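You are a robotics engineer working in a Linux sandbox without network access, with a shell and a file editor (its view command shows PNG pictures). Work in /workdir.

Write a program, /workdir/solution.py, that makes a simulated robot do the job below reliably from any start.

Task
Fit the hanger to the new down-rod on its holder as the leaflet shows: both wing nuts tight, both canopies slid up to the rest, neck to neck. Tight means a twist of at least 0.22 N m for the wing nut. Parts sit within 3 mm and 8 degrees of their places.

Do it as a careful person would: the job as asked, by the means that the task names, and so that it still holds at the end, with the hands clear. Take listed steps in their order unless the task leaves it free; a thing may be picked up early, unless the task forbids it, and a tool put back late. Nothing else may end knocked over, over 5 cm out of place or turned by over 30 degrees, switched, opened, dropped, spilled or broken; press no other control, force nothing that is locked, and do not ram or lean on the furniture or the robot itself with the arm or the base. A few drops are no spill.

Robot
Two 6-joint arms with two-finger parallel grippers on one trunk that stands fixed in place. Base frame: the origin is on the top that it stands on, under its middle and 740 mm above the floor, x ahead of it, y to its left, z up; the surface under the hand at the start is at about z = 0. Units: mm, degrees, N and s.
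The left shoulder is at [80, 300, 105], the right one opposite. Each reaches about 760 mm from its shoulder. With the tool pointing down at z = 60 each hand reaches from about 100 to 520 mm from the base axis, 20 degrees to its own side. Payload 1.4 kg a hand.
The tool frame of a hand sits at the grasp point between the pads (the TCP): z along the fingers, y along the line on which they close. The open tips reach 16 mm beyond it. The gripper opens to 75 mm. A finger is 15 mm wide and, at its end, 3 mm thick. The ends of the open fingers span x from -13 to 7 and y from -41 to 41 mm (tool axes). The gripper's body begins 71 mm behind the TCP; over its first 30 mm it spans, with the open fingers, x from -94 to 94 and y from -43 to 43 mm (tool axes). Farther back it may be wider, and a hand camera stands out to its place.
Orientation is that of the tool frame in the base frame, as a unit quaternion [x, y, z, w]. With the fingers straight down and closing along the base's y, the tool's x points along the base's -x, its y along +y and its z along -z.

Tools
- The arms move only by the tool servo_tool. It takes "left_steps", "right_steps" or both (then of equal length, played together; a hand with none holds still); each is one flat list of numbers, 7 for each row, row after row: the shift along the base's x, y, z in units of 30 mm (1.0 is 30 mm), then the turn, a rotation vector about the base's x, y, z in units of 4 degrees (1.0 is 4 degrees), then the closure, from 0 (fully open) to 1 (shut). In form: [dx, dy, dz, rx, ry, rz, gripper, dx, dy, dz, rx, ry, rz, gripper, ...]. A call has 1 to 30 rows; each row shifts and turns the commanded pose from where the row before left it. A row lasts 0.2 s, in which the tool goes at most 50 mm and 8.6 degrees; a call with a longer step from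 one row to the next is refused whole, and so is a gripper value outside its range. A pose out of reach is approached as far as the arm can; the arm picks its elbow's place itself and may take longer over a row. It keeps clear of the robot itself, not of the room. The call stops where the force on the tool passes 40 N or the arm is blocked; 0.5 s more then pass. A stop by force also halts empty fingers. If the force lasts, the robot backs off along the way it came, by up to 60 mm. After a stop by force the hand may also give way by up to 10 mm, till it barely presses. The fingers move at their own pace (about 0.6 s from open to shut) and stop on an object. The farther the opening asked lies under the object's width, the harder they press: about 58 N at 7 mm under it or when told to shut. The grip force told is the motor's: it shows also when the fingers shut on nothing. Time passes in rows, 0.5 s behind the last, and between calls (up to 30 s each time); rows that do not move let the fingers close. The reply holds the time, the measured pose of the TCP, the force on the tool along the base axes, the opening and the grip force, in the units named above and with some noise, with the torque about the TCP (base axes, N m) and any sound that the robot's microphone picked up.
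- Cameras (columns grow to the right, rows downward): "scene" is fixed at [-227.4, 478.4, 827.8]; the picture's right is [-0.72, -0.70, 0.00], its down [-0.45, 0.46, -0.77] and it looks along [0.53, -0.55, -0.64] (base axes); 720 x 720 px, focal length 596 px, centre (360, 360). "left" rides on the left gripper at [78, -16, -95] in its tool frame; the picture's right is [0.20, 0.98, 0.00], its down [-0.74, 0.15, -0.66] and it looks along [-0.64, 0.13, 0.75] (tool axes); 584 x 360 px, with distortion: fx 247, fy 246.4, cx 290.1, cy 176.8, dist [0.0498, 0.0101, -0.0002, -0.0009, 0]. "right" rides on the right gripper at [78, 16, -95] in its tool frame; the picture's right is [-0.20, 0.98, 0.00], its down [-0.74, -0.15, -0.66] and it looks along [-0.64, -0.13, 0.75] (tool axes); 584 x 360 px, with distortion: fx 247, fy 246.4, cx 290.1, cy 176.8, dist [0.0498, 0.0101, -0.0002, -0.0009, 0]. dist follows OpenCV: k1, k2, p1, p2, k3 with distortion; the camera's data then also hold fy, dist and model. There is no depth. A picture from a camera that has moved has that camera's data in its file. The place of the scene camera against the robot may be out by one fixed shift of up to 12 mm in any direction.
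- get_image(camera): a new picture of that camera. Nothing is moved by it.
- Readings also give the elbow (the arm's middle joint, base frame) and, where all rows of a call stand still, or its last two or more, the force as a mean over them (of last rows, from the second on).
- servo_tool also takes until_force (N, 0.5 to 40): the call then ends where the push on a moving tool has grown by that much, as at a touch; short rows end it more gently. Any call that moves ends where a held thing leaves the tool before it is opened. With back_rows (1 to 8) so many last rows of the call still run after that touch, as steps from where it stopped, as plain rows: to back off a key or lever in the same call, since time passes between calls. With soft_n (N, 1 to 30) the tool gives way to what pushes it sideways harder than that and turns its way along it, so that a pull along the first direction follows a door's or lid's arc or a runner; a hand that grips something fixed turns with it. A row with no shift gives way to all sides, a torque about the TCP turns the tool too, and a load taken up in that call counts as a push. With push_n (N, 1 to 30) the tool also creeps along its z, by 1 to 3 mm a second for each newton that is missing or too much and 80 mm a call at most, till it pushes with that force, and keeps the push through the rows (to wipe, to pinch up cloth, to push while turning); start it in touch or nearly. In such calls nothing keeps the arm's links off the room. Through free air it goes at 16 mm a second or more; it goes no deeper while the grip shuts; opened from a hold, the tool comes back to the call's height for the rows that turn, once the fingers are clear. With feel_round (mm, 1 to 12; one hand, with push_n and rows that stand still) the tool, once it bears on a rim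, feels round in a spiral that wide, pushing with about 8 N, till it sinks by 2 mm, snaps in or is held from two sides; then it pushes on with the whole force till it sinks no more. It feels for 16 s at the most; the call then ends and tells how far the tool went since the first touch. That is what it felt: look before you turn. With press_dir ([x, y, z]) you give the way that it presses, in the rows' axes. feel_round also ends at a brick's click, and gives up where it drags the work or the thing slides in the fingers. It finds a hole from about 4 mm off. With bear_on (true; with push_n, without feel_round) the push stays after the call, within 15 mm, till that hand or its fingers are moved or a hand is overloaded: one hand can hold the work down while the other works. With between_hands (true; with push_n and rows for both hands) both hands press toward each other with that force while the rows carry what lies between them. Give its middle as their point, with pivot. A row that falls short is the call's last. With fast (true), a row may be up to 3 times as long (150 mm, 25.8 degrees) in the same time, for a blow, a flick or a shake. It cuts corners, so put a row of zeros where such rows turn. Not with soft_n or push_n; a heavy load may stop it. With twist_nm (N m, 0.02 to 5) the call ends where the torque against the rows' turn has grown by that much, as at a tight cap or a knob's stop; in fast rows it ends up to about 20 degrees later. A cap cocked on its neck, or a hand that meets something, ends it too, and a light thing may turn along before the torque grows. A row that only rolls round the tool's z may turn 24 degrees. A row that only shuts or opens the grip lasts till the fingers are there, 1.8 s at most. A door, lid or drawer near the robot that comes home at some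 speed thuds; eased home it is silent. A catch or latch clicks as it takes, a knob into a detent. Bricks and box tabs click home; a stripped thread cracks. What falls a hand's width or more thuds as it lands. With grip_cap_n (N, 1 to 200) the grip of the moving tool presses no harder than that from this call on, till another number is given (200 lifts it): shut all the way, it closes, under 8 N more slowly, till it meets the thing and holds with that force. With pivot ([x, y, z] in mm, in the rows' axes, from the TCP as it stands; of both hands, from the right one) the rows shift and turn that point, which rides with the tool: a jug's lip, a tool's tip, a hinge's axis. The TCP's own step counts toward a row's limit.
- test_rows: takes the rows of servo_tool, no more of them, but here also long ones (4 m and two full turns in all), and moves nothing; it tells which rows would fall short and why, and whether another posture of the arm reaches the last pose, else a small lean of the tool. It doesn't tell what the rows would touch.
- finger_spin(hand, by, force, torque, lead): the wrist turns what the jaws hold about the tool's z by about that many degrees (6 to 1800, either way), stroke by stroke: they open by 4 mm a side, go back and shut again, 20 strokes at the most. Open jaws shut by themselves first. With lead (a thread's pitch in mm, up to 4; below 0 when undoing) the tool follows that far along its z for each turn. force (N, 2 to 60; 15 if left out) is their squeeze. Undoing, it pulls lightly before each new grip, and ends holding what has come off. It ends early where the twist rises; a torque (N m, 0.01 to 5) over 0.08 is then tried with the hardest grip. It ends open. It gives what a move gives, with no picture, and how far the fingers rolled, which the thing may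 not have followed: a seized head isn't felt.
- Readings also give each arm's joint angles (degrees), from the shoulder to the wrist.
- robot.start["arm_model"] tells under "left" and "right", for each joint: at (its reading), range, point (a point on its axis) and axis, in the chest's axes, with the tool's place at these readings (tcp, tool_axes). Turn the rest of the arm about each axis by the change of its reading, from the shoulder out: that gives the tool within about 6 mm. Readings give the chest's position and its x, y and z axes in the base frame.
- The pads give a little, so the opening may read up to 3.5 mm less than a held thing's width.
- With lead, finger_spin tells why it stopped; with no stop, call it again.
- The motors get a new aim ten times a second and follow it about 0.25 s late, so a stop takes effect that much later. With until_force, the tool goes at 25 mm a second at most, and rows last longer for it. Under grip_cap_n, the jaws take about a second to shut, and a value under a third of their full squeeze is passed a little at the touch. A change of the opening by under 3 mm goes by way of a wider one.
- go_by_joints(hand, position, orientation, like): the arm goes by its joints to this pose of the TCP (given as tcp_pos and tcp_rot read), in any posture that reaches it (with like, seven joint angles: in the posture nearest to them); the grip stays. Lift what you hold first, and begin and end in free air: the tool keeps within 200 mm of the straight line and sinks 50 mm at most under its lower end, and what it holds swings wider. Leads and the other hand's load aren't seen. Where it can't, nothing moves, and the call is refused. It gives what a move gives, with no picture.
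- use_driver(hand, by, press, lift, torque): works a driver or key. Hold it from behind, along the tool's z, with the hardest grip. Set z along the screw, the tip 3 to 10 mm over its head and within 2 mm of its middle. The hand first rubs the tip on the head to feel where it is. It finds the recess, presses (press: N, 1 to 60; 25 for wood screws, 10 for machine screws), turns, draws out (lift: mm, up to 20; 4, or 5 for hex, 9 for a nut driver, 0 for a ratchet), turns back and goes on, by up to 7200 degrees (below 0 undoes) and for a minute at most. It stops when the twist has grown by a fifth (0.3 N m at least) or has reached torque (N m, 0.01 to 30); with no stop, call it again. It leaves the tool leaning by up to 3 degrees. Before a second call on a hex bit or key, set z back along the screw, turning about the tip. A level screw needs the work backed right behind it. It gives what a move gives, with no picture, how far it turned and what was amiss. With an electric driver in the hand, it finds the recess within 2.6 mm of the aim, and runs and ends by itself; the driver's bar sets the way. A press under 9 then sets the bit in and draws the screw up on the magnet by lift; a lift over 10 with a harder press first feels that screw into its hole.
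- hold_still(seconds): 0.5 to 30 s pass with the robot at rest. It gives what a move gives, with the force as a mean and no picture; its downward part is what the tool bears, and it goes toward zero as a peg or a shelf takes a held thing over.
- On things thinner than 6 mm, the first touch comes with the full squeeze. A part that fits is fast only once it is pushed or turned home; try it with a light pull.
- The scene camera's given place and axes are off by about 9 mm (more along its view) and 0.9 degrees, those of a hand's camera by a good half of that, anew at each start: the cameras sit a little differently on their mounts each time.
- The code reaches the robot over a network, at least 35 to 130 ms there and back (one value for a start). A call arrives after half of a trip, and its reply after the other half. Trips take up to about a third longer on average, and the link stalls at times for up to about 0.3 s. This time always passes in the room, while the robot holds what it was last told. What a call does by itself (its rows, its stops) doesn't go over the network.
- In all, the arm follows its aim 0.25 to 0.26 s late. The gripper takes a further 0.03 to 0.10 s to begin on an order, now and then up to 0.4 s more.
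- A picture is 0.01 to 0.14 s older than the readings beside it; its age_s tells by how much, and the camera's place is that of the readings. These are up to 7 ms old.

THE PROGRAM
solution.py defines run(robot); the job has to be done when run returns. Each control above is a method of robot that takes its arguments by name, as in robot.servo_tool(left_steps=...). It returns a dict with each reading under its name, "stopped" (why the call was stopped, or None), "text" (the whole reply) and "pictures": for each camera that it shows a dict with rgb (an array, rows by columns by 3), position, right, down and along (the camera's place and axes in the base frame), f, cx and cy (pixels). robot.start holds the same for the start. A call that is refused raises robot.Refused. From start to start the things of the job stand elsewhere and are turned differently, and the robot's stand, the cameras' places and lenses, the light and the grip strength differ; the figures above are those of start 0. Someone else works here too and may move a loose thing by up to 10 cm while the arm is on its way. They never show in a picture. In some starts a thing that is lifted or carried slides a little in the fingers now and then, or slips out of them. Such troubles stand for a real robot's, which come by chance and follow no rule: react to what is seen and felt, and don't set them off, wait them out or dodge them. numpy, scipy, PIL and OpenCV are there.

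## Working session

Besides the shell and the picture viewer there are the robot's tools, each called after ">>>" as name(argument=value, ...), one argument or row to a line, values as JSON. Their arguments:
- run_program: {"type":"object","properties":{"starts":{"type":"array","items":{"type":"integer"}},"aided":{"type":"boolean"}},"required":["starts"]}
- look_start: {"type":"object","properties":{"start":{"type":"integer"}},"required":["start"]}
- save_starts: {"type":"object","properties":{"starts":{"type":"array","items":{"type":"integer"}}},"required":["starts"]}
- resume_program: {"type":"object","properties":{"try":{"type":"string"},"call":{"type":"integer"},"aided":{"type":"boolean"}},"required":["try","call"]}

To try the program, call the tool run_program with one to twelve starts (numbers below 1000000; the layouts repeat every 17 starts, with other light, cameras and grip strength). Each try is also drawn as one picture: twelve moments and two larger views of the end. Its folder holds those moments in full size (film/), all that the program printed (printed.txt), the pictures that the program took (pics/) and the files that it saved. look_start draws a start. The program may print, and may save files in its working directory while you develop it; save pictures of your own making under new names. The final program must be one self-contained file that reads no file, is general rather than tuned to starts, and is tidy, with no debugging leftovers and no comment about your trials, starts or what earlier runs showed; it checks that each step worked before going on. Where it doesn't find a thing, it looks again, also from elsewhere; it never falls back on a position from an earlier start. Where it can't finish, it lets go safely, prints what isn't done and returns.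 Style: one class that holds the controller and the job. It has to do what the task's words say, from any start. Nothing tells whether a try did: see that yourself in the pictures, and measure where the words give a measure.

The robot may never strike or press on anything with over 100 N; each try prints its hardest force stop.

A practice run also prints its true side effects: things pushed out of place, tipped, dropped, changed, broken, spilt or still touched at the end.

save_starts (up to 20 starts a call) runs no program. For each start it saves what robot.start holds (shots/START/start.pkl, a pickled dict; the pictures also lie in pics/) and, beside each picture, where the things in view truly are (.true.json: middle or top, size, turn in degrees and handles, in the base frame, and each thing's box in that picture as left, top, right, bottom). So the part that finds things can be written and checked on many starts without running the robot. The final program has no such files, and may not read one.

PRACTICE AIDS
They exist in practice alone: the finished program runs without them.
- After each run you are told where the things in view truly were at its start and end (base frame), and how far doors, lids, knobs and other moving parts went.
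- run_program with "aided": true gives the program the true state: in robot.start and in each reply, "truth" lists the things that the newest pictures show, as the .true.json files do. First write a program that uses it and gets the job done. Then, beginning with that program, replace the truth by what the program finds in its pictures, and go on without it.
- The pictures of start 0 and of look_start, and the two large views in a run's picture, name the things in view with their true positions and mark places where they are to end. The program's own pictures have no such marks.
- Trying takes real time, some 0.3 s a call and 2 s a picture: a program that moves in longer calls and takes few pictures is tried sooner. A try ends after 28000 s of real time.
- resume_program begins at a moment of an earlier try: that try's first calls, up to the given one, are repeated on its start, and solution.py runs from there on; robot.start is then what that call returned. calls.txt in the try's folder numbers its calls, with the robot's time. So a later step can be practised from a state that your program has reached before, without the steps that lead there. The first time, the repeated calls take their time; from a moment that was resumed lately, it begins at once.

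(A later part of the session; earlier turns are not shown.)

```bash
cd /workdir; sed -n '620,1060p' src/e_job.py
```

```text
            cost = min(np.min(self.holds_for(arm, thing, goal, solids[hand]).costs, initial=np.inf)
                       for hand, arm in self.arms.items()) - 4 * way @ downhill
            for opening in np.array([0.7, 0.4, 0.2]) * min(kind.radius, 46) if np.isfinite(cost) else ():
                tools = shoving_poses(kind, thing.frame, way, opening)
                stages = [(all_shifted(tools, along * way), 4) for along in (0, SHOVE / 2, SHOVE)]
                stages += [(all_shifted(tools, along * way + 35 * Z), 15) for along in (0, SHOVE)]
                for hand, arm in self.arms.items() if len(tools) else ():
                    costs = self.pose_costs(arm, stages, opening, solids[hand])
                    costs += 6 * (1 + tools[:, 2, 2]) - opening / 30
                    plans.append(Record(arm=arm, thing=thing, target=None, cost=cost + costs.min(), opening=opening,
                                        way=way, hold=inverse(thing.frame) @ tools[costs.argmin()]))
        return cheapest(plan for plan in plans if np.isfinite(plan.cost))

    def options(self, things):
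        for thing in things:
            solids = {hand: self.obstacles(arm, [thing], planning=True) for hand, arm in self.arms.items()}
            grasps = {hand: self.holds_for(arm, thing, thing.frame, solids[hand]) for hand, arm in self.arms.items()}
            yield thing, grasps, solids

    def choose(self, things, targets, straight=True):
        """Which of the things to take and how: straight to a target if that is easy, else to a better place."""
        options = list(self.options(things))
        plans = [self.best_plan(thing, grasps, targets, solids) for thing, grasps, solids in options if straight]
        direct = cheapest(plans)
        if direct and (direct.cost < direct.thing.kind.fuss or direct.thing.staged and not has_rolled(direct.thing)):
            return direct
        options.sort(key=lambda option: min(np.min(own.costs, initial=99) for own in option[1].values()))
        for thing, grasps, solids in options:
            if any(len(own.holds) for own in grasps.values()):
                staging = self.staging_plan(thing, grasps, targets, solids, direct.cost - 1 if direct else np.inf)
                staging = staging or has_rolled(thing) and self.righting_plan(thing, grasps, solids)
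                if staging:
                    return staging
        return direct or next(filter(None, self.last_resorts(options)), None)

    def last_resorts(self, options):
        """Plans for things that no plain grasp reaches, from the surest on."""
        for wider, spare in ((0, 4), (10, 4), (0, -1), (10, -1)):
            for thing, _, solids in options:
                grasps = {hand: self.awkward_holds_for(arm, thing, solids[hand], wider, spare)
                          for hand, arm in self.arms.items()}
                yield any(len(own.holds) for own in grasps.values()) and self.rescue_plan(thing, grasps, solids)
                if wider and spare > 0:
                    yield self.shove_plan(thing, solids)

    def is_in_the_way(self, thing, kind):
        """Whether a loose part must be moved before one of this kind is fitted: for room, or to stay within reach."""
        place = thing.frame[None, :3, 3]
        if is_on_holder(thing):
            return thing.kind is not kind
        if thing.kind is CANOPY and (kind is ROD or kind is CANOPY and not self.fitted[-2]):
            return distances(ROD_ROOM, place).min() < 42
        rod = moved(ROD.solids, STEPS[4].targets[0].frames[0])
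        return kind is ROD and thing.kind is not ROD and distances(rod, place).min() < 90 and not any(
            (self.holds_for(arm, thing, thing.frame, np.r_[self.obstacles(arm, [thing], True), rod]).costs < 6).any()
            for arm in self.arms.values())

    # ---- looking over the bench ----

    def find_stand(self):
        """Where the robot stands at the bench, roughly, from the scene camera; arms that hide the bench are parked."""
        best = 0
        for arm in (None, *self.arms.values()):
            with suppress(Trouble):
                if arm:
                    self.park(arm)
            picture = self.robot.get_image(camera="scene")["pictures"]["scene"]
            found = find_bench(Record(rgb=picture["rgb"], lens=lens_of(picture), camera=camera_of(picture),
                                      hidden=None, fields={}))
            self.say("scene", found.share, inverse(found.frame)[:2, 3])  #dev
            if found.share > best:
                best, stand = found.share, inverse(found.frame)
                self.errors[:3] = *stand[:2, 3], heading(stand[:3, 0])
            if best > 0.35:
                break

    def sights(self, arm, view, cameras, spots):
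        """How well cameras with this view's lens and fingers would see each spot, from 0 to 1."""
        local = (spots - cameras[:, None, :3, 3]) @ cameras[:, :3, :3]
        pixels, ranges = to_pixels(view.lens, local), np.linalg.norm(local, axis=2)
        seen = (local[..., 2] > 20) & in_frame(view.lens, pixels, 15)
        seen &= sample(cv2.dilate(view.hidden, np.ones((21, 21))), pixels, cv2.INTER_NEAREST) == 0
        solids = np.r_[BENCH_SOLIDS, moved(ROBOT_SOLIDS, self.stand())]
        some = seen.any(0)
        seen[:, some] &= ~screened(solids[solids[:, 2] > 19], cameras[:, :3, 3], spots[some])
        steep = (cameras[:, 2:3, 3] - spots[:, 2]) / ranges
        return seen * np.clip((420 - ranges) / 100, 0, 1) * np.clip((steep - 0.4) / 0.2, 0, 1)

    def best_lookout(self, arm, view, spots, needs, unlike=()):
        """The tool pose that shows most of what is still needed of the spots, and how much that is."""
        batches = list(self.lookouts(arm, spots[needs > 0], 200, 310, unlike, steep=40))
        if not batches:
            return None, 0
        tools = np.concatenate(batches)[:250]
        gains = np.minimum(self.sights(arm, view, tools @ arm.mount, spots[needs > 0]), needs[needs > 0]).sum(1)
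        merits = gains / (4 + self.effort(arm, joints_for(self.root(arm), tools)))
        for direction in unlike:
            merits *= np.clip(np.linalg.norm((tools @ arm.mount)[:, :3, 2] - direction, axis=1) / 0.6, 0.05, 1)
        return tools[merits.argmax()], gains[merits.argmax()]

    def look_from(self, arm, tool):
        """Go to a tool pose and look; the view also tells what is known to stand in it, apart from the wood."""
        self.travel(arm, tool)
        view = self.look(arm)
        links = [arm_solids(link_frames(self.root(own), self.posture(own))) for own in (arm, self.other(arm))]
        solids = np.concatenate([ROOM_SOLIDS, moved(ROBOT_SOLIDS, self.stand()), links[0][:2], links[1]])
        fitted = [placed(thing.kind.mesh, thing.frame) for thing in self.fitted if thing]
        view.screens = joined(solid_mesh(solids), *fitted)
        view.screens.materials[:] = OTHER
        return view

    def try_look(self, arm, tool):
        """The view from a tool pose in a list, which is empty where the arm does not get there."""
        try:
            return [self.look_from(arm, tool)]
        except Trouble:
            self.say("no look", __import__("sys").exc_info()[1])  #dev
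            self.setbacks += 1
            if self.setbacks > 30:
                raise
            return []

    def anchor(self, arm):
        """Learn the arm's errors from views of the wooden fixtures from several sides."""
        edges = BENCH_MESH.edges[BENCH_MESH.edges[..., 2].min(1) > 1]
        lengths = np.linalg.norm(edges[:, 1] - edges[:, 0], axis=1)
        edges = edges[self.chance.choice(len(edges), 300, p=lengths / lengths.sum())]
        marks = edges[:, 0] + self.chance.uniform(size=(300, 1)) * (edges[:, 1] - edges[:, 0]) + Z
        self.set_jaws(arm, 0)
        view, views, tried = self.picture(arm), [], []
        for _ in range(10):
            tool, _ = self.best_lookout(arm, view, marks, np.ones(len(marks)), tried)
            for view in [] if tool is None else self.try_look(arm, tool):
                tried.append(view.camera[:3, 2])
                views += [view] * view.anchored
            if len(views) == 3:
                return views
        raise Trouble("the holder is not seen")

    def survey(self, spots, views=(), times=2.0):
        """Take pictures till each spot has been seen so many times, as far as the arms can."""
        views, needs = list(views), np.full(len(spots), times)
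        for view in views:
            needs -= self.sights(view.arm, view, view.camera[None], spots)[0]
        reaches = {hand: np.linalg.norm(spots - self.root(arm)[:3, 3], axis=1) for hand, arm in self.arms.items()}
        for arm in self.arms.values():
            own = (reaches[arm.name] < 700) & (reaches[arm.name] <= reaches[self.other(arm).name])
            view = None
            while (own * needs).max() > 0.3 and len(views) < 40:
                if view is None:
                    self.park(self.other(arm))
                    self.set_jaws(arm, 0)
                    view = self.picture(arm)
                tool, gain = self.best_lookout(arm, view, spots, own * needs)
                if gain < min(7, len(spots) / 20):
                    break
                for view in self.try_look(arm, tool):
                    views.append(view)
                    needs -= self.sights(arm, view, view.camera[None], spots)[0]
        return views

    def views_of(self, point, near=140, far=260, slant=0):
        """One picture of a point after another, each from a new side, by the nearer arm as long as it can."""
        sides = []
        for arm in sorted(self.arms.values(), key=lambda arm: np.linalg.norm(self.root(arm)[:3, 3] - point)):
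            self.park(self.other(arm))
            for _ in range(4):
                tools = next(self.lookouts(arm, point, near, far, sides, slant=slant), None)
                if tools is None:
                    break
                arm.closure = 1.0
                sides.append(unit(point - (tools[0] @ arm.mount)[:3, 3]))
                yield from self.try_look(arm, tools[0])

    def close_views(self, point):
        return list(islice(self.views_of(point), 2))

    def views_of_holes(self, rod_frame):
        return [view for hole in apply(rod_frame, ROD_HOLE * np.array([-X, X])) for view in self.close_views(hole)]

    def lacking(self, kind):
        return sum(step.kind is kind for step in STEPS) - sum(thing.kind is kind for thing in self.things)

    def add_part(self, stock, kind, found, views):
        """Enter a part that was found, unless a known one lies there or it has been sought there in vain before."""
        place = found.frame[:3, 3]
        taken = any(distances(moved(thing.kind.solids, thing.frame), place[None]).min() < 3 * (thing.kind is kind) - 1
                    or thing.kind is kind and np.linalg.norm(thing.frame[:3, 3] - place) < 8 for thing in self.things)
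        if taken or sum(missed is kind and np.linalg.norm(at - place) < 8 for missed, at in self.misses) > 1:
            return
        if kind is BOLT:
            found.frame = find_flats(views_on(views, kind, found.frame, self.scenery()), found.frame, self.scenery(), 1)
        spread = spread_of(2, 2, 2, 4, 4, 4) if found.leaning else spread_of(2, 2, 0.6, 0.6, 0.6, 4)
        spread[3:] *= min(1, 30 / kind.radius)
        if kind is ROD:
            spread = widened(spread, seen_from(found.frame, spread_of(0, 0, 0, 4, 0, 0)))
        self.things.append(thing_of(kind, found.frame, spread))
        cross_out(stock, self.things[-1])
        self.say("found", kind.name, found.frame[:3, 3], found.share, found.leaning)  #dev

    def take_stock(self, views, spots):
        """Add the lacking parts that the views show among the spots; doubtful ones are looked at more closely."""
        stock = colour_map(views, spots)
        for thing in self.things:
            cross_out(stock, thing)
        for kind in filter(self.lacking, KINDS):
            doubtful = []
            for view in views:
                view.fields.clear()
            for proposal in islice(proposals(stock, kind), self.lacking(kind) + 4):
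                found = identify(views, kind, proposal, self.scenery())
                if found and found.share > 0.56 and not found.leaning and kind is not ROD:
                    self.add_part(stock, kind, found, views)
                elif found and found.share > 0.25:
                    doubtful.append((found.share * proposal.score, proposal, found))
                if self.lacking(kind) <= sum(found.share > 0.5 for *_, found in doubtful):
                    break
            for _, proposal, found in sorted(doubtful, key=lambda entry: -entry[0]):
                place = found.frame[:3, 3]
                if self.lacking(kind) and all(np.linalg.norm(place - thing.frame[:3, 3]) > 10 for thing in self.things):
                    self.say("doubtful", kind.name, place, found.share, proposal.score, found.leaning)  #dev
                    if kind is ROD:
                        close = self.views_of_holes(found.frame)
                        found = close and find_holes(close, found.frame, self.scenery())
                    else:
                        close = self.close_views(place)
                        found = identify(close, kind, proposal, self.scenery())
                        if found and found.share < 0.68 * kind.contrast:
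                            other = any_way_up(close, kind, place, self.scenery())
                            self.say("any way up", found.share, other.share, found.support, other.support)  #dev
                            found = other if other.share > max(found.share + 0.1, 0.55) else found
                    if found and found.share > 0.4:
                        self.add_part(stock, kind, found, close)

    def find_parts(self, views=()):
        """Search till all parts are known: first around where one was lost, last also where one was missed."""
        solids = np.r_[BENCH_SOLIDS[BENCH_SOLIDS[:, 2] > 25], moved(ROBOT_SOLIDS, self.stand()), UNDER_SHELF]
        spots = SPOTS[distances(solids, SPOTS).min(0) > 8]
        apart = 0 * spots[:, 0] if self.last_seen is None else np.linalg.norm((spots - self.last_seen)[:, :2], axis=1)
        for radius in (2000, 2000) if self.last_seen is None else (125, 260, 2000):
            self.searching = any(map(self.lacking, KINDS))
            if self.searching:
                seen, views = self.survey(spots[apart < radius], views), ()
                self.take_stock(seen, spots[apart < radius])
        if self.misses and any(map(self.lacking, KINDS)):
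            self.misses = []
            self.take_stock(seen, spots)
        self.searching, self.last_seen = False, None

    def lose(self, thing):
        """Forget where a part is."""
        self.watch(None)
        self.things = [other for other in self.things if other is not thing]
        self.fitted = [None if other is thing else other for other in self.fitted]
        self.last_seen, self.searching = thing.frame[:3, 3], True

    # ---- seeing parts closely ----

    def watch(self, thing):
        """Carry this thing's pose along with the arms' errors from now on."""
        self.watched = thing
        self.doubt[WATCHED, :] = self.doubt[:, WATCHED] = 0
        if thing:
            self.doubt[WATCHED, WATCHED] = thing.spread @ thing.spread.T

    def refine(self, arm, thing, view, leeways=(0.0, 2.5), least=0.33):
        """Improve a resting thing's pose from the arm's newest view; False where it is not seen there."""
        if thing is not self.watched:
            self.watch(thing)
        slopes = -self.camera_slopes(arm, thing.frame[:3, 3])
        slopes[:, WATCHED] = np.eye(6)
        around, before, best = self.scenery([thing]), thing.frame, None
        for leeway in leeways:
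            doubt = self.doubt.copy()
            doubt[WATCHED, WATCHED] += spread_of(leeway, leeway, 0.3 * leeway, leeway, leeway, 3 * leeway) ** 2
            spread = root_of(slopes @ doubt @ slopes.T + VIEW_NOISE ** 2)
            found = locate([view], thing.kind, thing.frame, spread, around)
            self.last = found  #dev
            if found.support > 6 and found.share > (best[0].share + 0.15 if best else least * thing.kind.contrast):
                best = found, slopes, spread, doubt
            if found.share > 0.62 * thing.kind.contrast:
                break
        if best:
            self.absorb(*best)
            thing.frame = unspun(thing.kind, thing.frame, before)
            view.camera = self.tool(arm) @ arm.mount
        return best is not None

    def look_at(self, arm, thing):
        """Look at a part that the hand is closing in on; it is missing where it should show and does not."""
        view = self.look(arm)
        if not self.refine(arm, thing, view):
            line = outline(view, thing.kind.mesh, thing.frame, self.scenery([thing]), spacing=2)
            if line and len(line.points) > 15:
                self.misses.append((thing.kind, thing.frame[:3, 3]))
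                raise Missing(thing)
        return view

    def refine_grip(self, arm, view):
        """Measure how the load lies in the fingers, which it may have slid between; False where it is not seen."""
        load, kind = arm.load, arm.load.thing.kind
        fingers = finger_mesh(arm.width)
        around = joined(fingers, box(-900, 900, -900, 900, 300, 301, OTHER))
        close = Record(rgb=view.rgb, lens=view.lens, camera=arm.mount, hidden=None, fields={})
        band = np.zeros(view.rgb.shape[:2], np.uint8)
        band[int(project(close, [[-5, -40, -60], [-5, 40, -60]])[:, 1].min()) - 12:] = 1
        for pixel in outline(close, fingers, np.eye(4), placed(kind.mesh, load.grip), spacing=1).pixels:
            cv2.circle(band, tuple(pixel.round().astype(int).tolist()), 1, 1, -1)
        close.hidden = band
        found = locate([close], kind, load.taken, about_pinch(load.taken, load.doubt), around)
        moved_on = not np.array_equal(load.doubt, GRIP_DOUBT)
        self.fits = [found]  #dev
        for scale in (1, 2.5):
            if found.share < 0.85 * load.share / scale ** 0.5:
                doubt = widened(load.doubt, scale * SLIDE, WOBBLE * (kind is CANOPY))
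                slid = locate([close], kind, load.taken, about_pinch(load.taken, doubt), around)
                self.fits.append(slid)  #dev
                if (slid.support > 1.1 * found.support + 4 and slid.share > max(found.share + 0.1, 0.6 * load.share)
                        and is_pinched(kind, slid.frame, load.width)):
                    found, moved_on = slid, True
        if found.share < 0.25 * kind.contrast:
            return False
        load.grip, load.spread = unspun(kind, found.frame, load.grip), found.spread
        if moved_on and found.share > 0.6 * load.share:
            load.taken, load.doubt = load.grip, GRIP_DOUBT
        if kind is ROD and not is_pierced(self.tool(arm) @ load.grip):
            close.hidden = view.hidden
            rolled = rolled_to_holes([close], load.grip)
            if rolled is not load.grip:
                self.say("ROLLED", difference(inverse(load.grip) @ rolled, np.eye(4)))  #dev
                load.taken = load.grip = rolled
        load.share = max(found.share, 0.9 * load.share)
        self.carry_along(arm, self.tool(arm))
        return True

    @staticmethod
    def may_hold(arm, width):
        """Whether the opening allows for a thing of this width; the pads give, so a thin one does not show."""
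        return width < 4 or max(width - 7, 0.8) < arm.width < width + 3

    def check_load(self, arm):
        """Look at the load and measure how it lies in the fingers."""
        view = self.look(arm)
        if not (self.may_hold(arm, arm.load.width) and self.refine_grip(arm, view)):
            raise Trouble(f"the {arm.load.thing.kind.name} has slipped")
        return view

    def measure_carriers(self, arm, view, way):
        """Find how the bolts stand in their pockets or, for what goes along it, how the rod lies."""
        for thing, play in [(self.rod, ROD_PLAY)] if way is Y else [(bolt, BOLT_PLAY) for bolt in self.bolts if bolt]:
            thing.spread = widened(thing.spread * 0.5, play)
            self.watch(thing)
            self.refine(arm, thing, view, leeways=(0.0,), least=0.4)
        self.watch(None)

    def check_bolts(self, arm):
        """Look from higher up whether the bolts, which nothing holds yet, still stand in their pockets."""
        tool = self.tool(arm)
        self.hover(arm, shifted(tool, 20 * Z))
        view = self.check_load(arm)
        for bolt in filter(None, self.bolts):
            found = locate([view], BOLT, bolt.frame, widened(BOLT_PLAY, 2 * VIEW_NOISE), self.scenery([bolt]))
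            if found.total > 15 and found.share < 0.25:
                raise Missing(bolt)
        self.hover(arm, tool)

    def washer_is_on(self, goal):
        """A washer hardly shows on the strap from above, so look for its rim from the side."""
        for view in islice(self.views_of(goal[:3, 3], 130, 200, slant=52), 3):
            contrast = rim_contrast(view, goal[:3, 3], WASHER.radius)
            self.say("washer rim", contrast, angle_between(goal[:3, 3] - view.camera[:3, 3], -Z))  #dev
            if contrast > 0.07:
                return True
        return False

    # ---- picking up and putting down ----

    def grasp(self, plan):
        """Close in on the plan's part by sight and take hold of it; False where it does not lie as planned."""
        arm, thing, kind, opening = plan.arm, plan.thing, plan.thing.kind, plan.opening
        self.park(self.other(arm))
        arm.closure = 1 - opening / OPEN
        self.travel(arm, backed(thing.frame @ plan.hold, 40, plan.lead))
        for distance in (min(kind.radius / 3 + 7, 18), 0):
            view = self.look_at(arm, thing)
            if kind is BOLT:
                thing.frame = find_flats([view], thing.frame, self.scenery([thing]))
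            tool = thing.frame @ plan.hold
            if not self.can_reach(arm, tool, opening, thing, 3 + thing.replans):
                thing.replans += 1
                return False
            if distance:
                self.hover(arm, backed(tool, distance, plan.lead))
        self.glide(arm, backed(tool, 3, plan.lead))
        self.glide(arm, shifted(tool, -1.3 * Z * (kind is STRAP or kind is WASHER)), speed=2.5, still=1)
        self.shut(arm, min(kind.force, 20) if plan.awkward else kind.force)
        if not self.may_hold(arm, plan.width if not plan.awkward else 0) or arm.width > opening - 2:
            raise Missing(thing)
        grip = inverse(self.tool(arm)) @ thing.frame
        grip[1, 3] = inverse(plan.hold)[1, 3]
        self.watch(None)
        wobble = 2 if plan.awkward else kind is CANOPY
        arm.load = Record(thing=thing, grip=grip, taken=grip, spread=GRIP_DOUBT, share=0.9 * kind.contrast,
                          doubt=np.hypot(GRIP_DOUBT, wobble * WOBBLE), width=arm.width)
        arm.trimming = 0.35
        return True

    def lift_clear(self, arm, least):
        """Raise the load by this much, and above the bolts' ends if it is around or beside them."""
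        corners = apply(self.tool(arm) @ arm.load.grip, arm.load.thing.kind.corners)
        near = np.linalg.norm(corners[:, None, :2] - [[0, 0], [0, -PITCH]], axis=2).min() < 15
        self.back_off(arm, max(least, near * (BOLT_TOP + 15 - corners[:, 2].min())) * Z, speed=6)

    def pick_up(self, plan):
        """Grasp the plan's part and lift it clear; False where a new plan is needed."""
        arm = plan.arm
        self.say("PLAN", plan.thing.kind.name, arm.name, plan.cost, plan.target.entry, plan.awkward, plan.width, plan.lead, plan.goal[:3, 3], plan.target.sweep)  #dev
        if not self.grasp(plan):
            return False
        if plan.awkward:
            self.hover(arm, backed(self.tool(arm), 40, plan.lead), speed=4)
            self.refine_grip(arm, self.look(arm))
        else:
            self.lift_clear(arm, 25)
            self.check_load(arm)
        return True

    def let_go(self, arm, frame, spread, opening):
        """Open the fingers on a load that rests at this frame, draw back and look whether it does."""
        thing = arm.load.thing
        self.set_jaws(arm, opening)
        thing.frame, thing.spread, arm.load = frame, spread, None
        self.back_off(arm, -40 * self.tool(arm)[:3, 2])
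        view = self.look(arm)
        if not self.refine(arm, thing, view):
            raise Missing(thing)
        return view

    def put_down(self, plan):
        arm, thing, goal = plan.arm, plan.thing, plan.goal
        self.travel(arm, shifted(goal, 18 * Z) @ (plan.hold if plan.awkward else inverse(arm.load.grip)))
```

```bash
cd /workdir; sed -n '1060,1330p' src/e_job.py
```

```text
        self.travel(arm, shifted(goal, 18 * Z) @ (plan.hold if plan.awkward else inverse(arm.load.grip)))
        self.refine_grip(arm, self.look(arm))
        tool = shifted(goal, -0.7 * Z) @ inverse(arm.load.grip)
        if plan.awkward:
            tool = goal @ plan.hold
            goal = tool @ arm.load.grip
        balls = gripper_balls(arm.name, plan.width + thing.kind.slack)
        tool = shifted(tool, Z * max(0, -1 - (apply(tool, balls[:, :3])[:, 2] - balls[:, 3]).min()))
        self.glide(arm, tool, speed=3, still=2)
        thing.staged, opening = False, arm.width + thing.kind.slack
        if thing.kind is ROD:
            self.set_jaws(arm, arm.width + 5.5, still=4)
        self.let_go(arm, nearest_rest(thing.kind, goal), spread_of(2, 2, 0.3, 2, 2, 5), opening)
        if thing.kind is ROD:
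            self.measure_roll(thing)

    def measure_roll(self, rod):
        """The rod may roll when it is let go, so see where its holes have got to."""
        self.watch(None)
        close = self.views_of_holes(rod.frame)
        found = close and find_holes(close, rod.frame, self.scenery([rod]))
        if not found or found.share < 0.4:
            raise Missing(rod)
        self.say("roll", difference(found.frame, rod.frame), found.share, angle_between(found.frame[:3, 2], Z))  #dev
        rod.frame, rod.spread = found.frame, seen_from(found.frame, spread_of(1.5, 1.5, 1.5, 3, 0.5, 0.8))

    def lay_aside(self, arm):
        """Put the load down wherever there is room for it, lying flat if the hand can."""
        thing, rests = arm.load.thing, arm.load.thing.kind.rests
        self.lift_clear(arm, 5)
        grasp = Record(holds=inverse(arm.load.grip)[None], widths=np.array([arm.width]), openings=np.zeros(1),
                       leads=Z[None], costs=np.zeros(1))
        solids, spots = self.obstacles(arm), self.free_spots(thing)

        def resting(rests, count, lift):
            frames = [pose(spot + lift * Z, turn(Z, yaw)) @ rest
                      for rest in rests for spot in spots[:count] for yaw in range(0, 360, 30)]
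            return self.plan(arm, thing, grasp, on_mat(thing.kind, frames, solids), solids)

        def plans():
            yield from (resting([rests[thing.kind is CANOPY]], 4, lift) for lift in (0, 3, 7))
            grasps = {arm.name: grasp, self.other(arm).name: Record(holds=[])}
            yield self.rescue_plan(thing, grasps, dict.fromkeys(HANDS, solids))
            yield from (resting(rests, 8, lift) for lift in (0, 7, 15, 30))

        plan = next(filter(None, plans()), None)
        if plan is None:
            raise Trouble(f"there is no room to put the {thing.kind.name} down")
        self.say("PLAN aside", thing.kind.name, plan.cost, plan.awkward, plan.goal[:3, 3], plan.goal[:3, 2])  #dev
        self.put_down(plan)

    def shove(self, plan):
        arm, thing = plan.arm, plan.thing
        self.say("PLAN shove", thing.kind.name, arm.name, plan.cost, plan.way)  #dev
        self.park(self.other(arm))
        arm.closure = 1 - plan.opening / OPEN
        self.travel(arm, shifted(thing.frame @ plan.hold, 35 * Z))
        height = (thing.frame @ plan.hold)[2, 3]
        for above in (12, 0):
            self.look_at(arm, thing)
            tool = thing.frame @ plan.hold
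            tool[2, 3] = height
            self.hover(arm, shifted(tool, above * Z), speed=4)
        for shift in (SHOVE * plan.way, (SHOVE - 6) * plan.way, (SHOVE - 6) * plan.way + 40 * Z):
            self.glide(arm, shifted(tool, shift), speed=3 + shift[2] / 8, still=1)
        thing.frame = shifted(thing.frame, SHOVE * plan.way)
        self.lose(thing)

    def move(self, plan):
        """Carry out a plan that only takes a part to a better place."""
        if plan.target is None:
            self.shove(plan)
        elif self.pick_up(plan):
            if plan.awkward and np.linalg.norm(turn_of(plan.arm.load.grip @ plan.hold)) > 12:
                self.lay_aside(plan.arm)
            else:
                self.put_down(plan)
                plan.thing.staged = not plan.awkward

    def free_hand(self, arm):
        """Bring the hand into free air and empty it."""
        if arm.load:
            self.set_jaws(arm, 0)
            view = self.look(arm)
            thin = arm.load.width < 4
            if self.refine_grip(arm, view) and (thin or arm.width > 0.8) or not thin and arm.width > 1.5:
                arm.load.width = arm.width
                return self.lay_aside(arm)
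            self.lose(arm.load.thing)
            arm.load = None
        if clearance(self.root(arm), self.posture(arm), self.balls(arm), self.obstacles(arm))[0] < 12:
            if arm.width > 1:
                self.set_jaws(arm, max(arm.width + 4 * (arm.closure == 1), OPEN * (1 - arm.closure)))
            self.back_off(arm, -30 * self.tool(arm)[:3, 2], speed=6)

    # ---- fitting parts ----

    def lined_up(self, goal, target, depth):
        """The goal, moved sideways to where the bolts or the rod are at that depth past their ends."""
        if target.way is Y:
            along = self.rod.frame[:3, 0] * np.sign(self.rod.frame[1, 0])
            post = self.rod.frame[:3, 3] + (max(depth, 0) - 150.2) * along
            return shifted(turned(goal, turn_onto(Y, along), target.marks[0]), (post - target.marks[0]) * [1, 0, 1])
        if not target.bolts:
            return goal
        posts = np.array([apply(self.bolts[k].frame, (21 - max(depth, 0)) * Z) for k in target.bolts])
        offsets = (posts - target.marks) * [1, 1, 0]
        yaw = np.degrees((offsets[-1, 0] - offsets[0, 0]) / PITCH)
        return shifted(turned(goal, turn(Z, yaw)), offsets.mean(0))

    def tool_for(self, plan, depth):
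        """The tool pose to aim at so as to hold the load at this depth on its place."""
        place, target = self.lined_up(plan.goal, plan.target, depth), plan.target
        shift = (depth - target.entry) * target.way + plan.aside + plan.drift
        return shifted(place, shift) @ inverse(plan.arm.load.grip)

    def shortfalls(self, plan, depth):
        """The shifts that would take the part's bores home, on the line that they should have at this depth."""
        marks = apply(inverse(plan.goal), plan.target.marks)
        return apply(self.lined_up(plan.goal, plan.target, depth), marks) - apply(plan.thing.frame, marks)

    def progress(self, plan, depth):
        """How far the part's bores have at least gone onto their places, and how far they are off them sideways."""
        way, shifts = plan.target.way, self.shortfalls(plan, depth)
        return plan.target.entry - (shifts @ way).max(), np.linalg.norm(np.cross(shifts, way), axis=1).max()

    def is_seated(self, plan):
        depth, off = self.progress(plan, plan.target.entry)
        self.say("seated?", plan.target.entry - depth, off, angle_between(plan.thing.frame[:3, 2], plan.goal[:3, 2]))  #dev
        lean = angle_between(plan.thing.frame[:3, 2], plan.goal[:3, 2])
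        return depth > plan.target.entry - 2.6 and off < 3.2 and lean < 8

    def can_seat(self, plan):
        """Whether the hand can bring the load home as it now lies in the fingers, well clear of the leaflet."""
        arm, tool = plan.arm, self.tool_for(plan, plan.target.entry)
        balls = gripper_balls(arm.name, arm.width)
        return (gaps_to(ROOM_SOLIDS, carried(tool[None], balls), balls[:, 3])[0] > 0
                and self.can_reach(arm, tool, arm.width + 3, plan.thing, 6))

    def peck(self, plan, attempt, view):
        """Aim the next try a little differently."""
        way, (along, across, twist) = plan.target.way, PECKS[attempt % len(PECKS)]
        sight = unit(np.cross(way, np.cross(plan.target.marks.mean(0) - view.camera[:3, 3], way)))
        plan.aside = along * sight + across * np.cross(way, sight)
        if plan.thing.kind is BOLT:
            before = plan.goal
            plan.goal = turned(before, turn(Z, twist - plan.twist))
            if self.can_seat(plan):
                plan.twist = twist
            else:
                plan.goal = before

    def engage(self, plan, pushes, enough, centred, first=0):
        """Start the load onto its place by light tries, till a picture shows it deep enough and centred.

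        Where a try strayed from its aim, the next one allows for that. Enough is the depth asked of the first try
        and of the later ones.
        """
        arm, thing, target = plan.arm, plan.thing, plan.target
        self.travel(arm, self.tool_for(plan, -target.approach))
        for attempt in range(first, first + len(PECKS)):
            view = self.check_load(arm)
            self.measure_carriers(arm, view, target.way)
            if not self.can_seat(plan):
                raise Trouble(f"the {thing.kind.name} lies badly in the fingers")
            self.peck(plan, attempt, view)
            self.hover(arm, self.tool_for(plan, -4.5))
            self.check_load(arm)
            misses = []
            for push in pushes:
                self.glide(arm, self.tool_for(plan, push), speed=2.0, still=2)
                misses.append((self.shortfalls(plan, push).mean(0) + plan.aside) * (target.way == 0))
                depth, off = self.progress(plan, push)
                self.say("push", push, "depth", depth, "off", off, misses[-1])  #dev
                if depth < push - 1.9 and push < pushes[-1]:
                    break
            else:
                self.check_load(arm)
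                depth, off = self.progress(plan, push)
                self.say("try", attempt, "depth", depth, "off", off)  #dev
                if depth > np.interp(attempt, (0, 3), enough) and off < centred:
                    return attempt
            plan.drift = (plan.drift + 0.8 * (misses[0] - misses[0].clip(-0.8, 0.8))).clip(-4, 4)
            self.hover(arm, shifted(self.tool(arm), -(13 + max(depth, 0)) * target.way), speed=4)
            if attempt % 5 == 4 and not self.fitted[2] and any(self.bolts):
                self.check_bolts(arm)
        raise Trouble(f"the {thing.kind.name} does not go onto its place")

    def slide_home(self, plan, depth):
        """Carry the load on from this depth in stages, easing back and trying anew where it sticks; then let go."""
        arm, thing, target, way, jams = plan.arm, plan.thing, plan.target, plan.target.way, 0
        end = target.entry + 1
        while depth < end:
            depth = min(depth + (8 if way is Y else 5), end)
            self.glide(arm, self.tool_for(plan, depth), speed=2.5, still=1)
            reached, off = self.progress(plan, depth)
            self.say("down", depth, reached, off)  #dev
            if reached < min(depth, target.entry) - 2.8 or off > 3.5 + 2 * (way is Y):
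                if reached > target.entry - 5 and way is not Y:
                    break
                jams += 1
                if jams > len(PECKS):
                    raise Trouble(f"the {thing.kind.name} jams")
                depth, plan.aside = min(reached, depth) - 2.5, np.zeros(3)
                self.glide(arm, self.tool_for(plan, depth), still=3)
                self.peck(plan, jams - 1, self.check_load(arm))
                plan.aside *= 0.7
                if way is not Y and not self.can_seat(plan):
                    raise Trouble(f"the {thing.kind.name} has turned in the fingers")
        self.refine_grip(arm, self.look(arm))
        self.say("home", target.entry, *self.progress(plan, depth))  #dev
        home = self.lined_up(plan.goal, target, target.entry)
        if way is Y:
            return self.hang_canopy(arm, shifted(home, -Z))
        return self.let_go(arm, home, spread_of(0.6, 0.6, 0.4, 1, 1, 1.5), arm.width + thing.kind.slack)

    def hang_canopy(self, arm, frame):
        """Stop pressing, so that nothing springs back, and let go of a canopy that is on the rod at this frame."""
        self.glide(arm, self.tool(arm), still=2)
        arm.load.thing.hanging = True
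        return self.let_go(arm, frame, spread_of(1, 1.5, 0.6, 4, 1, 2), arm.width + CANOPY.slack)

    def push_canopy(self, thing, target):
        """Take a canopy that hangs on the rod anew and slide it home; for the last bit it is left as it hangs."""
        left = way_left(thing, target)
        start, plans = shifted(target.frames[0], -left * Y), []
        for arm in self.arms.values():
            solids = self.obstacles(arm, [thing], planning=True)
            way = target_of(target.frames, way=Y, approach=left / 2, care=0, any_way_round=False)
            plans.append(self.plan(arm, thing, self.holds_for(arm, thing, start, solids), way, solids))
        plan = cheapest(plans)
        if plan is None:
            raise Trouble("the canopy cannot be reached on the rod")
        plan.target, thing.frame = target, unspun(CANOPY, thing.frame, start)
        self.say("PLAN push", plan.arm.name, plan.cost, plan.width, left)  #dev
        if not self.grasp(plan):
            return
        arm, home = plan.arm, shifted(thing.frame, way_left(thing, target) * Y)
        thing.pushes += 1
        if left > 10:
            self.slide_home(plan, target.entry - left)
        else:
            self.glide(arm, shifted(self.tool(arm), (left + 1 + min(thing.pushes, 3)) * Y), speed=2, still=2)
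            self.hang_canopy(arm, home)

    # ---- the wing nuts ----

    def stroke(self, arm, axis, start, angle, **options):
        """Turn the hand clockwise about the upright axis, from the tool pose start, following the thread."""
        angles = np.linspace(0, angle, int(abs(angle) / 7.8) + 2)[1:]
        tools = [shifted(turned(start, turn(Z, -part), axis), -LEAD * part / 360 * Z) for part in angles]
        return self.follow(arm, joints_for(self.root(arm), np.array(tools)), **options)

    def start_nut(self, plan):
        """Set the nut on its bolt's end and give it a first turn under a light push; undo that if it sits askew."""
        arm, nut, sweep, attempt = plan.arm, plan.thing, plan.target.sweep, -1
        for _ in range(7):
            attempt = self.engage(plan, (3,), (0.6, 0.3), 3.0, attempt + 1)
            plan.axis = apply(self.bolts[plan.target.bolts[0]].frame, 21 * Z)
            self.stroke(arm, plan.axis, self.tool_for(plan, 3), sweep, still=2, twist_nm=0.3)
            self.check_load(arm)
            offset, yaw = apply(nut.frame, -8.7 * Z) - plan.axis, heading(nut.frame[:3, 0])
            self.say("started", offset)  #dev
            if offset[2] < -1.3 and np.linalg.norm(offset[:2]) < 5:
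                plan.last_yaw, plan.frictions = heading(plan.goal[:3, 0]) - sweep, [0.1]
                arm.load, nut.plan, plan.hold = None, plan, shifted(plan.hold, 0.7 * Z)
                nut.frame = pose((*plan.axis[:2], min(nut.frame[2, 3], BOLT_TOP + 7.5)), turn(Z, yaw))
                return
            self.stroke(arm, plan.axis, self.tool(arm), -wrap(heading(plan.goal[:3, 0]) - yaw) - 2)
            with suppress(Trouble):
                self.stroke(arm, plan.axis, self.tool(arm), -10)
```

```bash
cd /workdir; sed -n '1330,1640p' src/e_job.py
```

```text
                self.stroke(arm, plan.axis, self.tool(arm), -10)
            self.hover(arm, shifted(self.tool(arm), 15 * Z), speed=4)
        raise Trouble("the wing nut does not take its thread")

    def nut_grip(self, plan, angle):
        """The tool pose at the nut's present height, that far before the end of the hand's stroke."""
        return pose((*plan.axis[:2], plan.thing.frame[2, 3]), turn(Z, plan.last_yaw + angle)) @ plan.hold

    def stroke_left(self, plan):
        """How many degrees the hand may still turn the nut before it must take a new grip."""
        return wrap(heading((self.tool(plan.arm) @ inverse(plan.hold))[:3, 0]) - plan.last_yaw - 60) + 60

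    def bear_down(self, plan):
        """Use up the stroke in small steps, or stop once two in a row find the nut tight; the twist of the last two."""
        arm, lead, twists = plan.arm, 3.5, [0.0, 0.0]
        while self.stroke_left(plan) > 4 and min(twists[-2:]) < TIGHT and len(twists) < 45:
            before = self.stroke_left(plan)
            self.stroke(arm, plan.axis, self.nut_grip(plan, before), min(lead, before + 4), still=2)
            twists.append(self.reply[arm.name + "_torque"][2] - np.median(plan.frictions))
            gained = before - self.stroke_left(plan)
            self.say("twist", self.stroke_left(plan), twists[-1], arm.width, lead)  #dev
            lead = np.clip(lead + np.clip(0.5 * (3.5 - gained), -2, 1.2) * (twists[-1] < TIGHT), 2, 12)
        return min(twists[-2:])

    def regrip(self, plan, least):
        """Open, swing back clear of the strap and take the nut anew; how far it can then be turned."""
        arm, nut = plan.arm, plan.thing

        def room():
            return least + (heading(nut.frame[:3, 0]) - plan.last_yaw - least) % 90

        self.set_jaws(arm, 50)
        now, lift = self.stroke_left(plan), np.clip(NUT_HEIGHT + 4 - nut.frame[2, 3], 0, 4)
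        if self.stroke(arm, plan.axis, shifted(self.nut_grip(plan, now), lift * Z), now - room() - 2, still=2):
            self.trim(arm)
        nut.spread = spread_of(0.4, 0.4, 0.4, 1, 1, 8)
        self.watch(nut)
        seen = self.refine(arm, nut, self.look(arm), leeways=(0.0, 1.0), least=0.4)
        angle = room()
        self.say("nut", plan.strokes, seen, nut.frame[:3, 3], angle)  #dev
        if lift > 1 or abs(angle - self.stroke_left(plan)) > 4:
            self.glide(arm, self.nut_grip(plan, angle), still=1)
        self.say("offgrip", difference(self.tool(arm), self.nut_grip(plan, self.stroke_left(plan))))  #dev
        if np.linalg.norm((self.tool(arm) - self.nut_grip(plan, self.stroke_left(plan)))[:3, 3]) > 5:
            raise Trouble("the hand is held off the wing nut")
        self.shut(arm, NUT.force)
        if arm.width < 10:
            raise Trouble("the wing nut was missed") if seen else Missing(nut)
        return angle

    def tighten(self, plan, snug=False):
        """Turn the nut by quarter turns, held in turn by its hub and its wings' ends, till the twist is reached."""
        arm, nut = plan.arm, plan.thing
        while plan.strokes < MOST_STROKES:
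            plan.strokes += 1
            angle, height = self.regrip(plan, min(plan.target.sweep - 90, 45)), nut.frame[2, 3]
            push = (height > NUT_HEIGHT + 6.5) * min(0.8 + plan.strokes / 5, 3)
            start = shifted(self.nut_grip(plan, angle), -push * Z)
            if not snug and self.stroke(arm, plan.axis, start, angle, twist_nm=0.22):
                plan.frictions.append(self.reply[arm.name + "_torque"][2])
            twist = self.bear_down(plan)
            angle -= self.stroke_left(plan)
            nut.frame = shifted(turned(nut.frame, turn(Z, -angle)), -LEAD * angle / 360 * Z)
            snug = twist > 0.13
            if twist > TIGHT:
                self.set_jaws(arm, 50)
                self.watch(None)
                self.hover(arm, shifted(self.tool(arm), 35 * Z), speed=8)
                if height > NUT_HEIGHT + 2.5:
                    raise Trouble("the wing nut binds on its thread")
                return
        raise Trouble("the wing nut does not come tight")

    def retighten(self, nut):
        plan, arm = nut.plan, nut.plan.arm
        self.park(self.other(arm))
        arm.closure = 1 - 50 / OPEN
        self.travel(arm, shifted(self.nut_grip(plan, 60), 35 * Z))
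        self.look(arm)
        self.glide(arm, shifted(self.nut_grip(plan, 60), 4 * Z))
        self.tighten(plan, snug=nut.frame[2, 3] < NUT_HEIGHT + 1)

    # ---- the job ----

    def fit_part(self, plan, number):
        """Bring the held part to its place; the part, where it is then seen to be home."""
        arm, thing, kind = plan.arm, plan.thing, plan.thing.kind
        if kind is NUT:
            self.start_nut(plan)
            self.tighten(plan)
            return thing
        try:
            self.engage(plan, (2.5, 5.5), (2.7, 2.7) if kind is BOLT else (3.3, 3.0), 3.2)
            view = self.slide_home(plan, 5.5)
        except Trouble:
            if arm.load and kind is CANOPY:
                self.glide(arm, self.tool_for(plan, -plan.target.approach), speed=4)
            raise
        if kind is CANOPY or not self.is_seated(plan):
            return None
        self.fitted[number] = thing
        self.measure_carriers(arm, view, -Z)
        if kind is WASHER and not self.washer_is_on(plan.goal):
            raise Missing(thing)
        return thing

    def advance(self, number):
        """Do the next thing that this step of the leaflet needs; the part, once it is fitted."""
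        kind, targets = STEPS[number].kind, STEPS[number].targets
        loose = [thing for thing in self.things if not self.is_fitted(thing)]
        own = [thing for thing in loose if thing.kind is kind]
        for thing in own:
            if thing.plan:
                self.retighten(thing)
                return thing
            if thing.hanging:
                return thing if is_home(thing, targets[0]) else self.push_canopy(thing, targets[0])
        in_the_way = next((thing for thing in loose if self.is_in_the_way(thing, kind)), None)
        if in_the_way:
            later = next(step.targets for step in STEPS if step.kind is in_the_way.kind)
            plan = self.choose([in_the_way], later, straight=False)
        else:
            plan = self.choose(list(filter(is_on_holder, own)) or own, targets)
        if plan is None:
            raise Trouble(f"no way was found to take the {(in_the_way.kind if in_the_way else kind).name}")
        if plan.target is None or not plan.target.entry:
            return self.move(plan)
        return self.fit_part(plan, number) if self.pick_up(plan) else None

    def look_over_holder(self, number):
        """After a part was lost at the holder: see whether it fell into place, and whether the bolts still stand."""
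        step = STEPS[number]
        goal = step.targets[0].frames[0]
        if step.kind is WASHER:
            if self.lacking(WASHER) and self.washer_is_on(goal):
                self.things.append(thing_of(WASHER, goal, BOLT_PLAY))
                self.fitted[number] = self.things[-1]
            return
        views = self.close_views(goal[:3, 3])
        for bolt in filter(None, self.bolts) if not self.fitted[2] else ():
            found = locate(views, BOLT, bolt.frame, widened(BOLT_PLAY, 2 * VIEW_NOISE), self.scenery([bolt]), 1)
            if found.total > 15 and found.share < 0.25:
                self.lose(bolt)
        if self.lacking(step.kind) and views and all(self.fitted[:number]):
            frames, spread = [goal], spread_of(0.8, 0.8, 0.6, 0.5, 0.5, 1)
            if step.kind is BOLT:
                frames = [find_flats(views, goal, self.scenery(), 1)]
            if step.kind is CANOPY:
                frames = [shifted(goal, -left * Y - Z) for left in np.arange(0, goal[1, 3] - ROD_END + 20, 16)]
                spread = spread_of(1, 6, 1, 4, 1, 3)
            found = max((locate(views, step.kind, frame, spread, self.scenery(), 1) for frame in frames),
                        key=lambda found: found.share)
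            self.say("landed?", found.share, found.total, found.frame[:3, 3])  #dev
            if found.share > 0.5 * step.kind.contrast ** 0.5 and step.kind is not NUT:
                self.things.append(thing_of(step.kind, found.frame, widened(found.spread, 3 * VIEW_NOISE)))
                self.things[-1].hanging = step.kind is CANOPY
                self.fitted[number] = None if step.kind is CANOPY else self.things[-1]

    def inspect(self):
        """Look over the finished work from a distance; a canopy that is not home counts as still to do."""
        for view in islice(self.views_of(np.array([0, -170, 70.0]), 270, 330), 1):
            for number in (-2, -1):
                canopy = self.fitted[number]
                canopy.spread = widened(canopy.spread, spread_of(0, 1.5, 0, 0, 0, 0))
                if self.refine(view.arm, canopy, view) and not is_home(canopy, STEPS[number].targets[0], 3):
                    self.fitted[number] = None

    def work(self):
        """Take the leaflet's steps in their order, setting right whatever goes wrong on the way."""
        tries = np.zeros(len(STEPS), int)
        while not all(self.fitted):
            number = [thing is None for thing in self.fitted].index(True)
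            tries[number] += 1
            if tries[number] > 20:
                raise Trouble(f"{STEPS[number].name} could not be fitted")
            try:
                self.checkpoint(STEPS[number].name)  #dev
                for arm in self.arms.values():
                    if arm.load or self.upset:
                        self.free_hand(arm)
                self.upset = False
                if self.last_seen is not None and distances(OVER_WORK, self.last_seen[None])[0, 0] < 0:
                    self.look_over_holder(number)
                    if self.fitted[number] or not all(self.fitted[:number]):
                        self.find_parts()
                        continue
                self.find_parts()
                thing = self.advance(number)
                if thing and thing.kind is NUT and number == 10:
                    self.retighten(self.fitted[9])
                self.fitted[number] = thing
                if all(self.fitted):
                    self.inspect()
            except SETBACKS as trouble:
                self.say("TROUBLE", type(trouble).__name__, trouble)  #dev
                if not isinstance(trouble, Trouble): self.say(__import__("traceback").format_exc())  #dev
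                self.troubles += 1  #dev
                if self.troubles > self.patience: raise  #dev
                print(f"Setback with {STEPS[number].name}: {trouble}.")
                self.upset = True
                if isinstance(trouble, Missing):
                    self.lose(trouble.thing)

    def get_ready(self):
        """Learn where the robot, its cameras and the parts are."""
        self.calibrate()
        self.find_stand()
        views = []
        for arm in list(self.arms.values())[::-1]:
            self.park(self.other(arm))
            views += self.anchor(arm)
        self.find_parts(views)

    def finish(self):
        """Empty the hands, take them clear of the work and tell what is left undone."""
        for arm in self.arms.values():
            with suppress(*SETBACKS):
                self.free_hand(arm)
            with suppress(*SETBACKS):
                if arm.load:
                    self.set_jaws(arm, arm.width + 10)
                    arm.load = None
                    self.free_hand(arm)
            with suppress(*SETBACKS):
                if not all(self.fitted):
                    self.park(arm)
        undone = [step.name for step, thing in zip(STEPS, self.fitted) if thing is None]
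        print("Not fitted: " + ", ".join(undone) if undone else "The hanger and both canopies are fitted.")

    def do_job(self):
        try:
            self.get_ready()
            self.work()
        except SETBACKS as trouble:
            if not isinstance(trouble, Trouble): self.say(__import__("traceback").format_exc())  #dev
            print("Stopped:", trouble)
        finally:
            self.finish()


def run(robot):
    HangerFitter(robot).do_job()
```

```bash
cd /workdir; cmp solution.py final_028.py && echo same; diff -rq src src_028; ls -d runs/*start106 runs/*start116; cat an/plantest.py; cat drive.py | head -40
```

```text
same
runs/016_start106
runs/017_start116
from common import *
import os; os.chdir('/workdir/tmp')
import probe,fake
from probe import *
def found_things(k):
    from sv import truth_run,RUNS
    T=truth_run(RUNS[k]); out=[]
    for t in unsave(f'/workdir/tmp/found{k}.pk'):
        q=min((q for q in T if q.kind is t.kind),key=lambda q:np.linalg.norm(q.at-t.frame[:3,3]))
        f=t.frame.copy()
        if np.linalg.norm(q.at-f[:3,3])>3: f[:3,3]=q.at
        out.append(thing_of(t.kind,f,spread_of(2,2,.7,.5,.5,2)))
    return out
def fitter(k):
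    s=HangerFitter(fake.Fake(k)); s.errors[:2]=-origin(k)[:2]; s.things=found_things(k); s.searching=False
    s.say=lambda *a:None
    for a in s.arms.values(): a.joints=a.parked
    return s
if __name__=='__main__':
  for k in map(int,sys.argv[1:]):
    s=fitter(k); out=[]; t0=time.time()
    for n,st in enumerate(STEPS):
        kind,targets=st.kind,st.targets
        c=[t for t in s.things if t.kind is kind and not s.is_fitted(t)]
        if not c: out.append(kind.name+' ?'); continue
        for m in range(6):
            t1=time.time(); w=next((t for t in s.things if not s.is_fitted(t) and s.is_in_the_way(t,kind)),None)
            p=s.choose([w],next(x.targets for x in STEPS if x.kind is w.kind),False) if w else s.choose(c,targets)
            dt=f'({time.time()-t1:.0f}s)'*(time.time()-t1>8)
            if p is None: out.append((w.kind if w else kind).name.upper()+' NONE'+dt); s.fitted[n]=c[0]; c[0].frame=targets[0].frames[0]; break
            if p.target is None:
                T=p.thing.frame@p.hold; out.append(f'SHOVE {p.arm.name[0]}{p.cost:.1f} way{p.way} z{T[:3,2]} at{T[:3,3]}'+dt); p.thing.frame=nearest_rest(p.thing.kind,shifted(p.thing.frame,SHOVE*p.way)); continue
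            stg=not p.target.entry
            tag=('WAY ' if w else '')+f'{p.thing.kind.name[-4:]} {p.arm.name[0]}{p.cost:.1f}'+('>' if stg else '')+('' if stg or p.target is targets[0] else '*')+dt
            if p.awkward:
                T=p.thing.frame@p.hold; tag+=f'[AWK w{p.width}/{p.opening} tilt{angle_between(T[:3,2],-Z):.0f} lean{np.degrees(np.arcsin(T[2,1])):.0f} lead{p.lead[0]:.1f} left{angle_between(p.goal[:3,2],Z):.0f}]'
            if stg or p.cost>4 or dt: out.append(tag)
            if stg: p.thing.staged=not p.awkward; p.thing.frame=nearest_rest(p.thing.kind,p.goal)
            else: s.fitted[n]=p.thing; p.thing.frame=p.goal if kind is not CANOPY else targets[0].frames[0]; break
    print(k,'|'.join(out),round(time.time()-t0,1),flush=True)
import sys; sys.path.insert(0,'/workdir')
from probe import *
import traceback
def run(robot):
    s=Dev(robot); k=start_no(); s.troubles=0; s.patience=10; s.test_push=0
    try: s.do_job(); s.say('END')
    except Exception: s.say(traceback.format_exc()); print(traceback.format_exc()[-300:])
    print('fitted',sum(map(bool,s.fitted)),'troubles',s.troubles)
```

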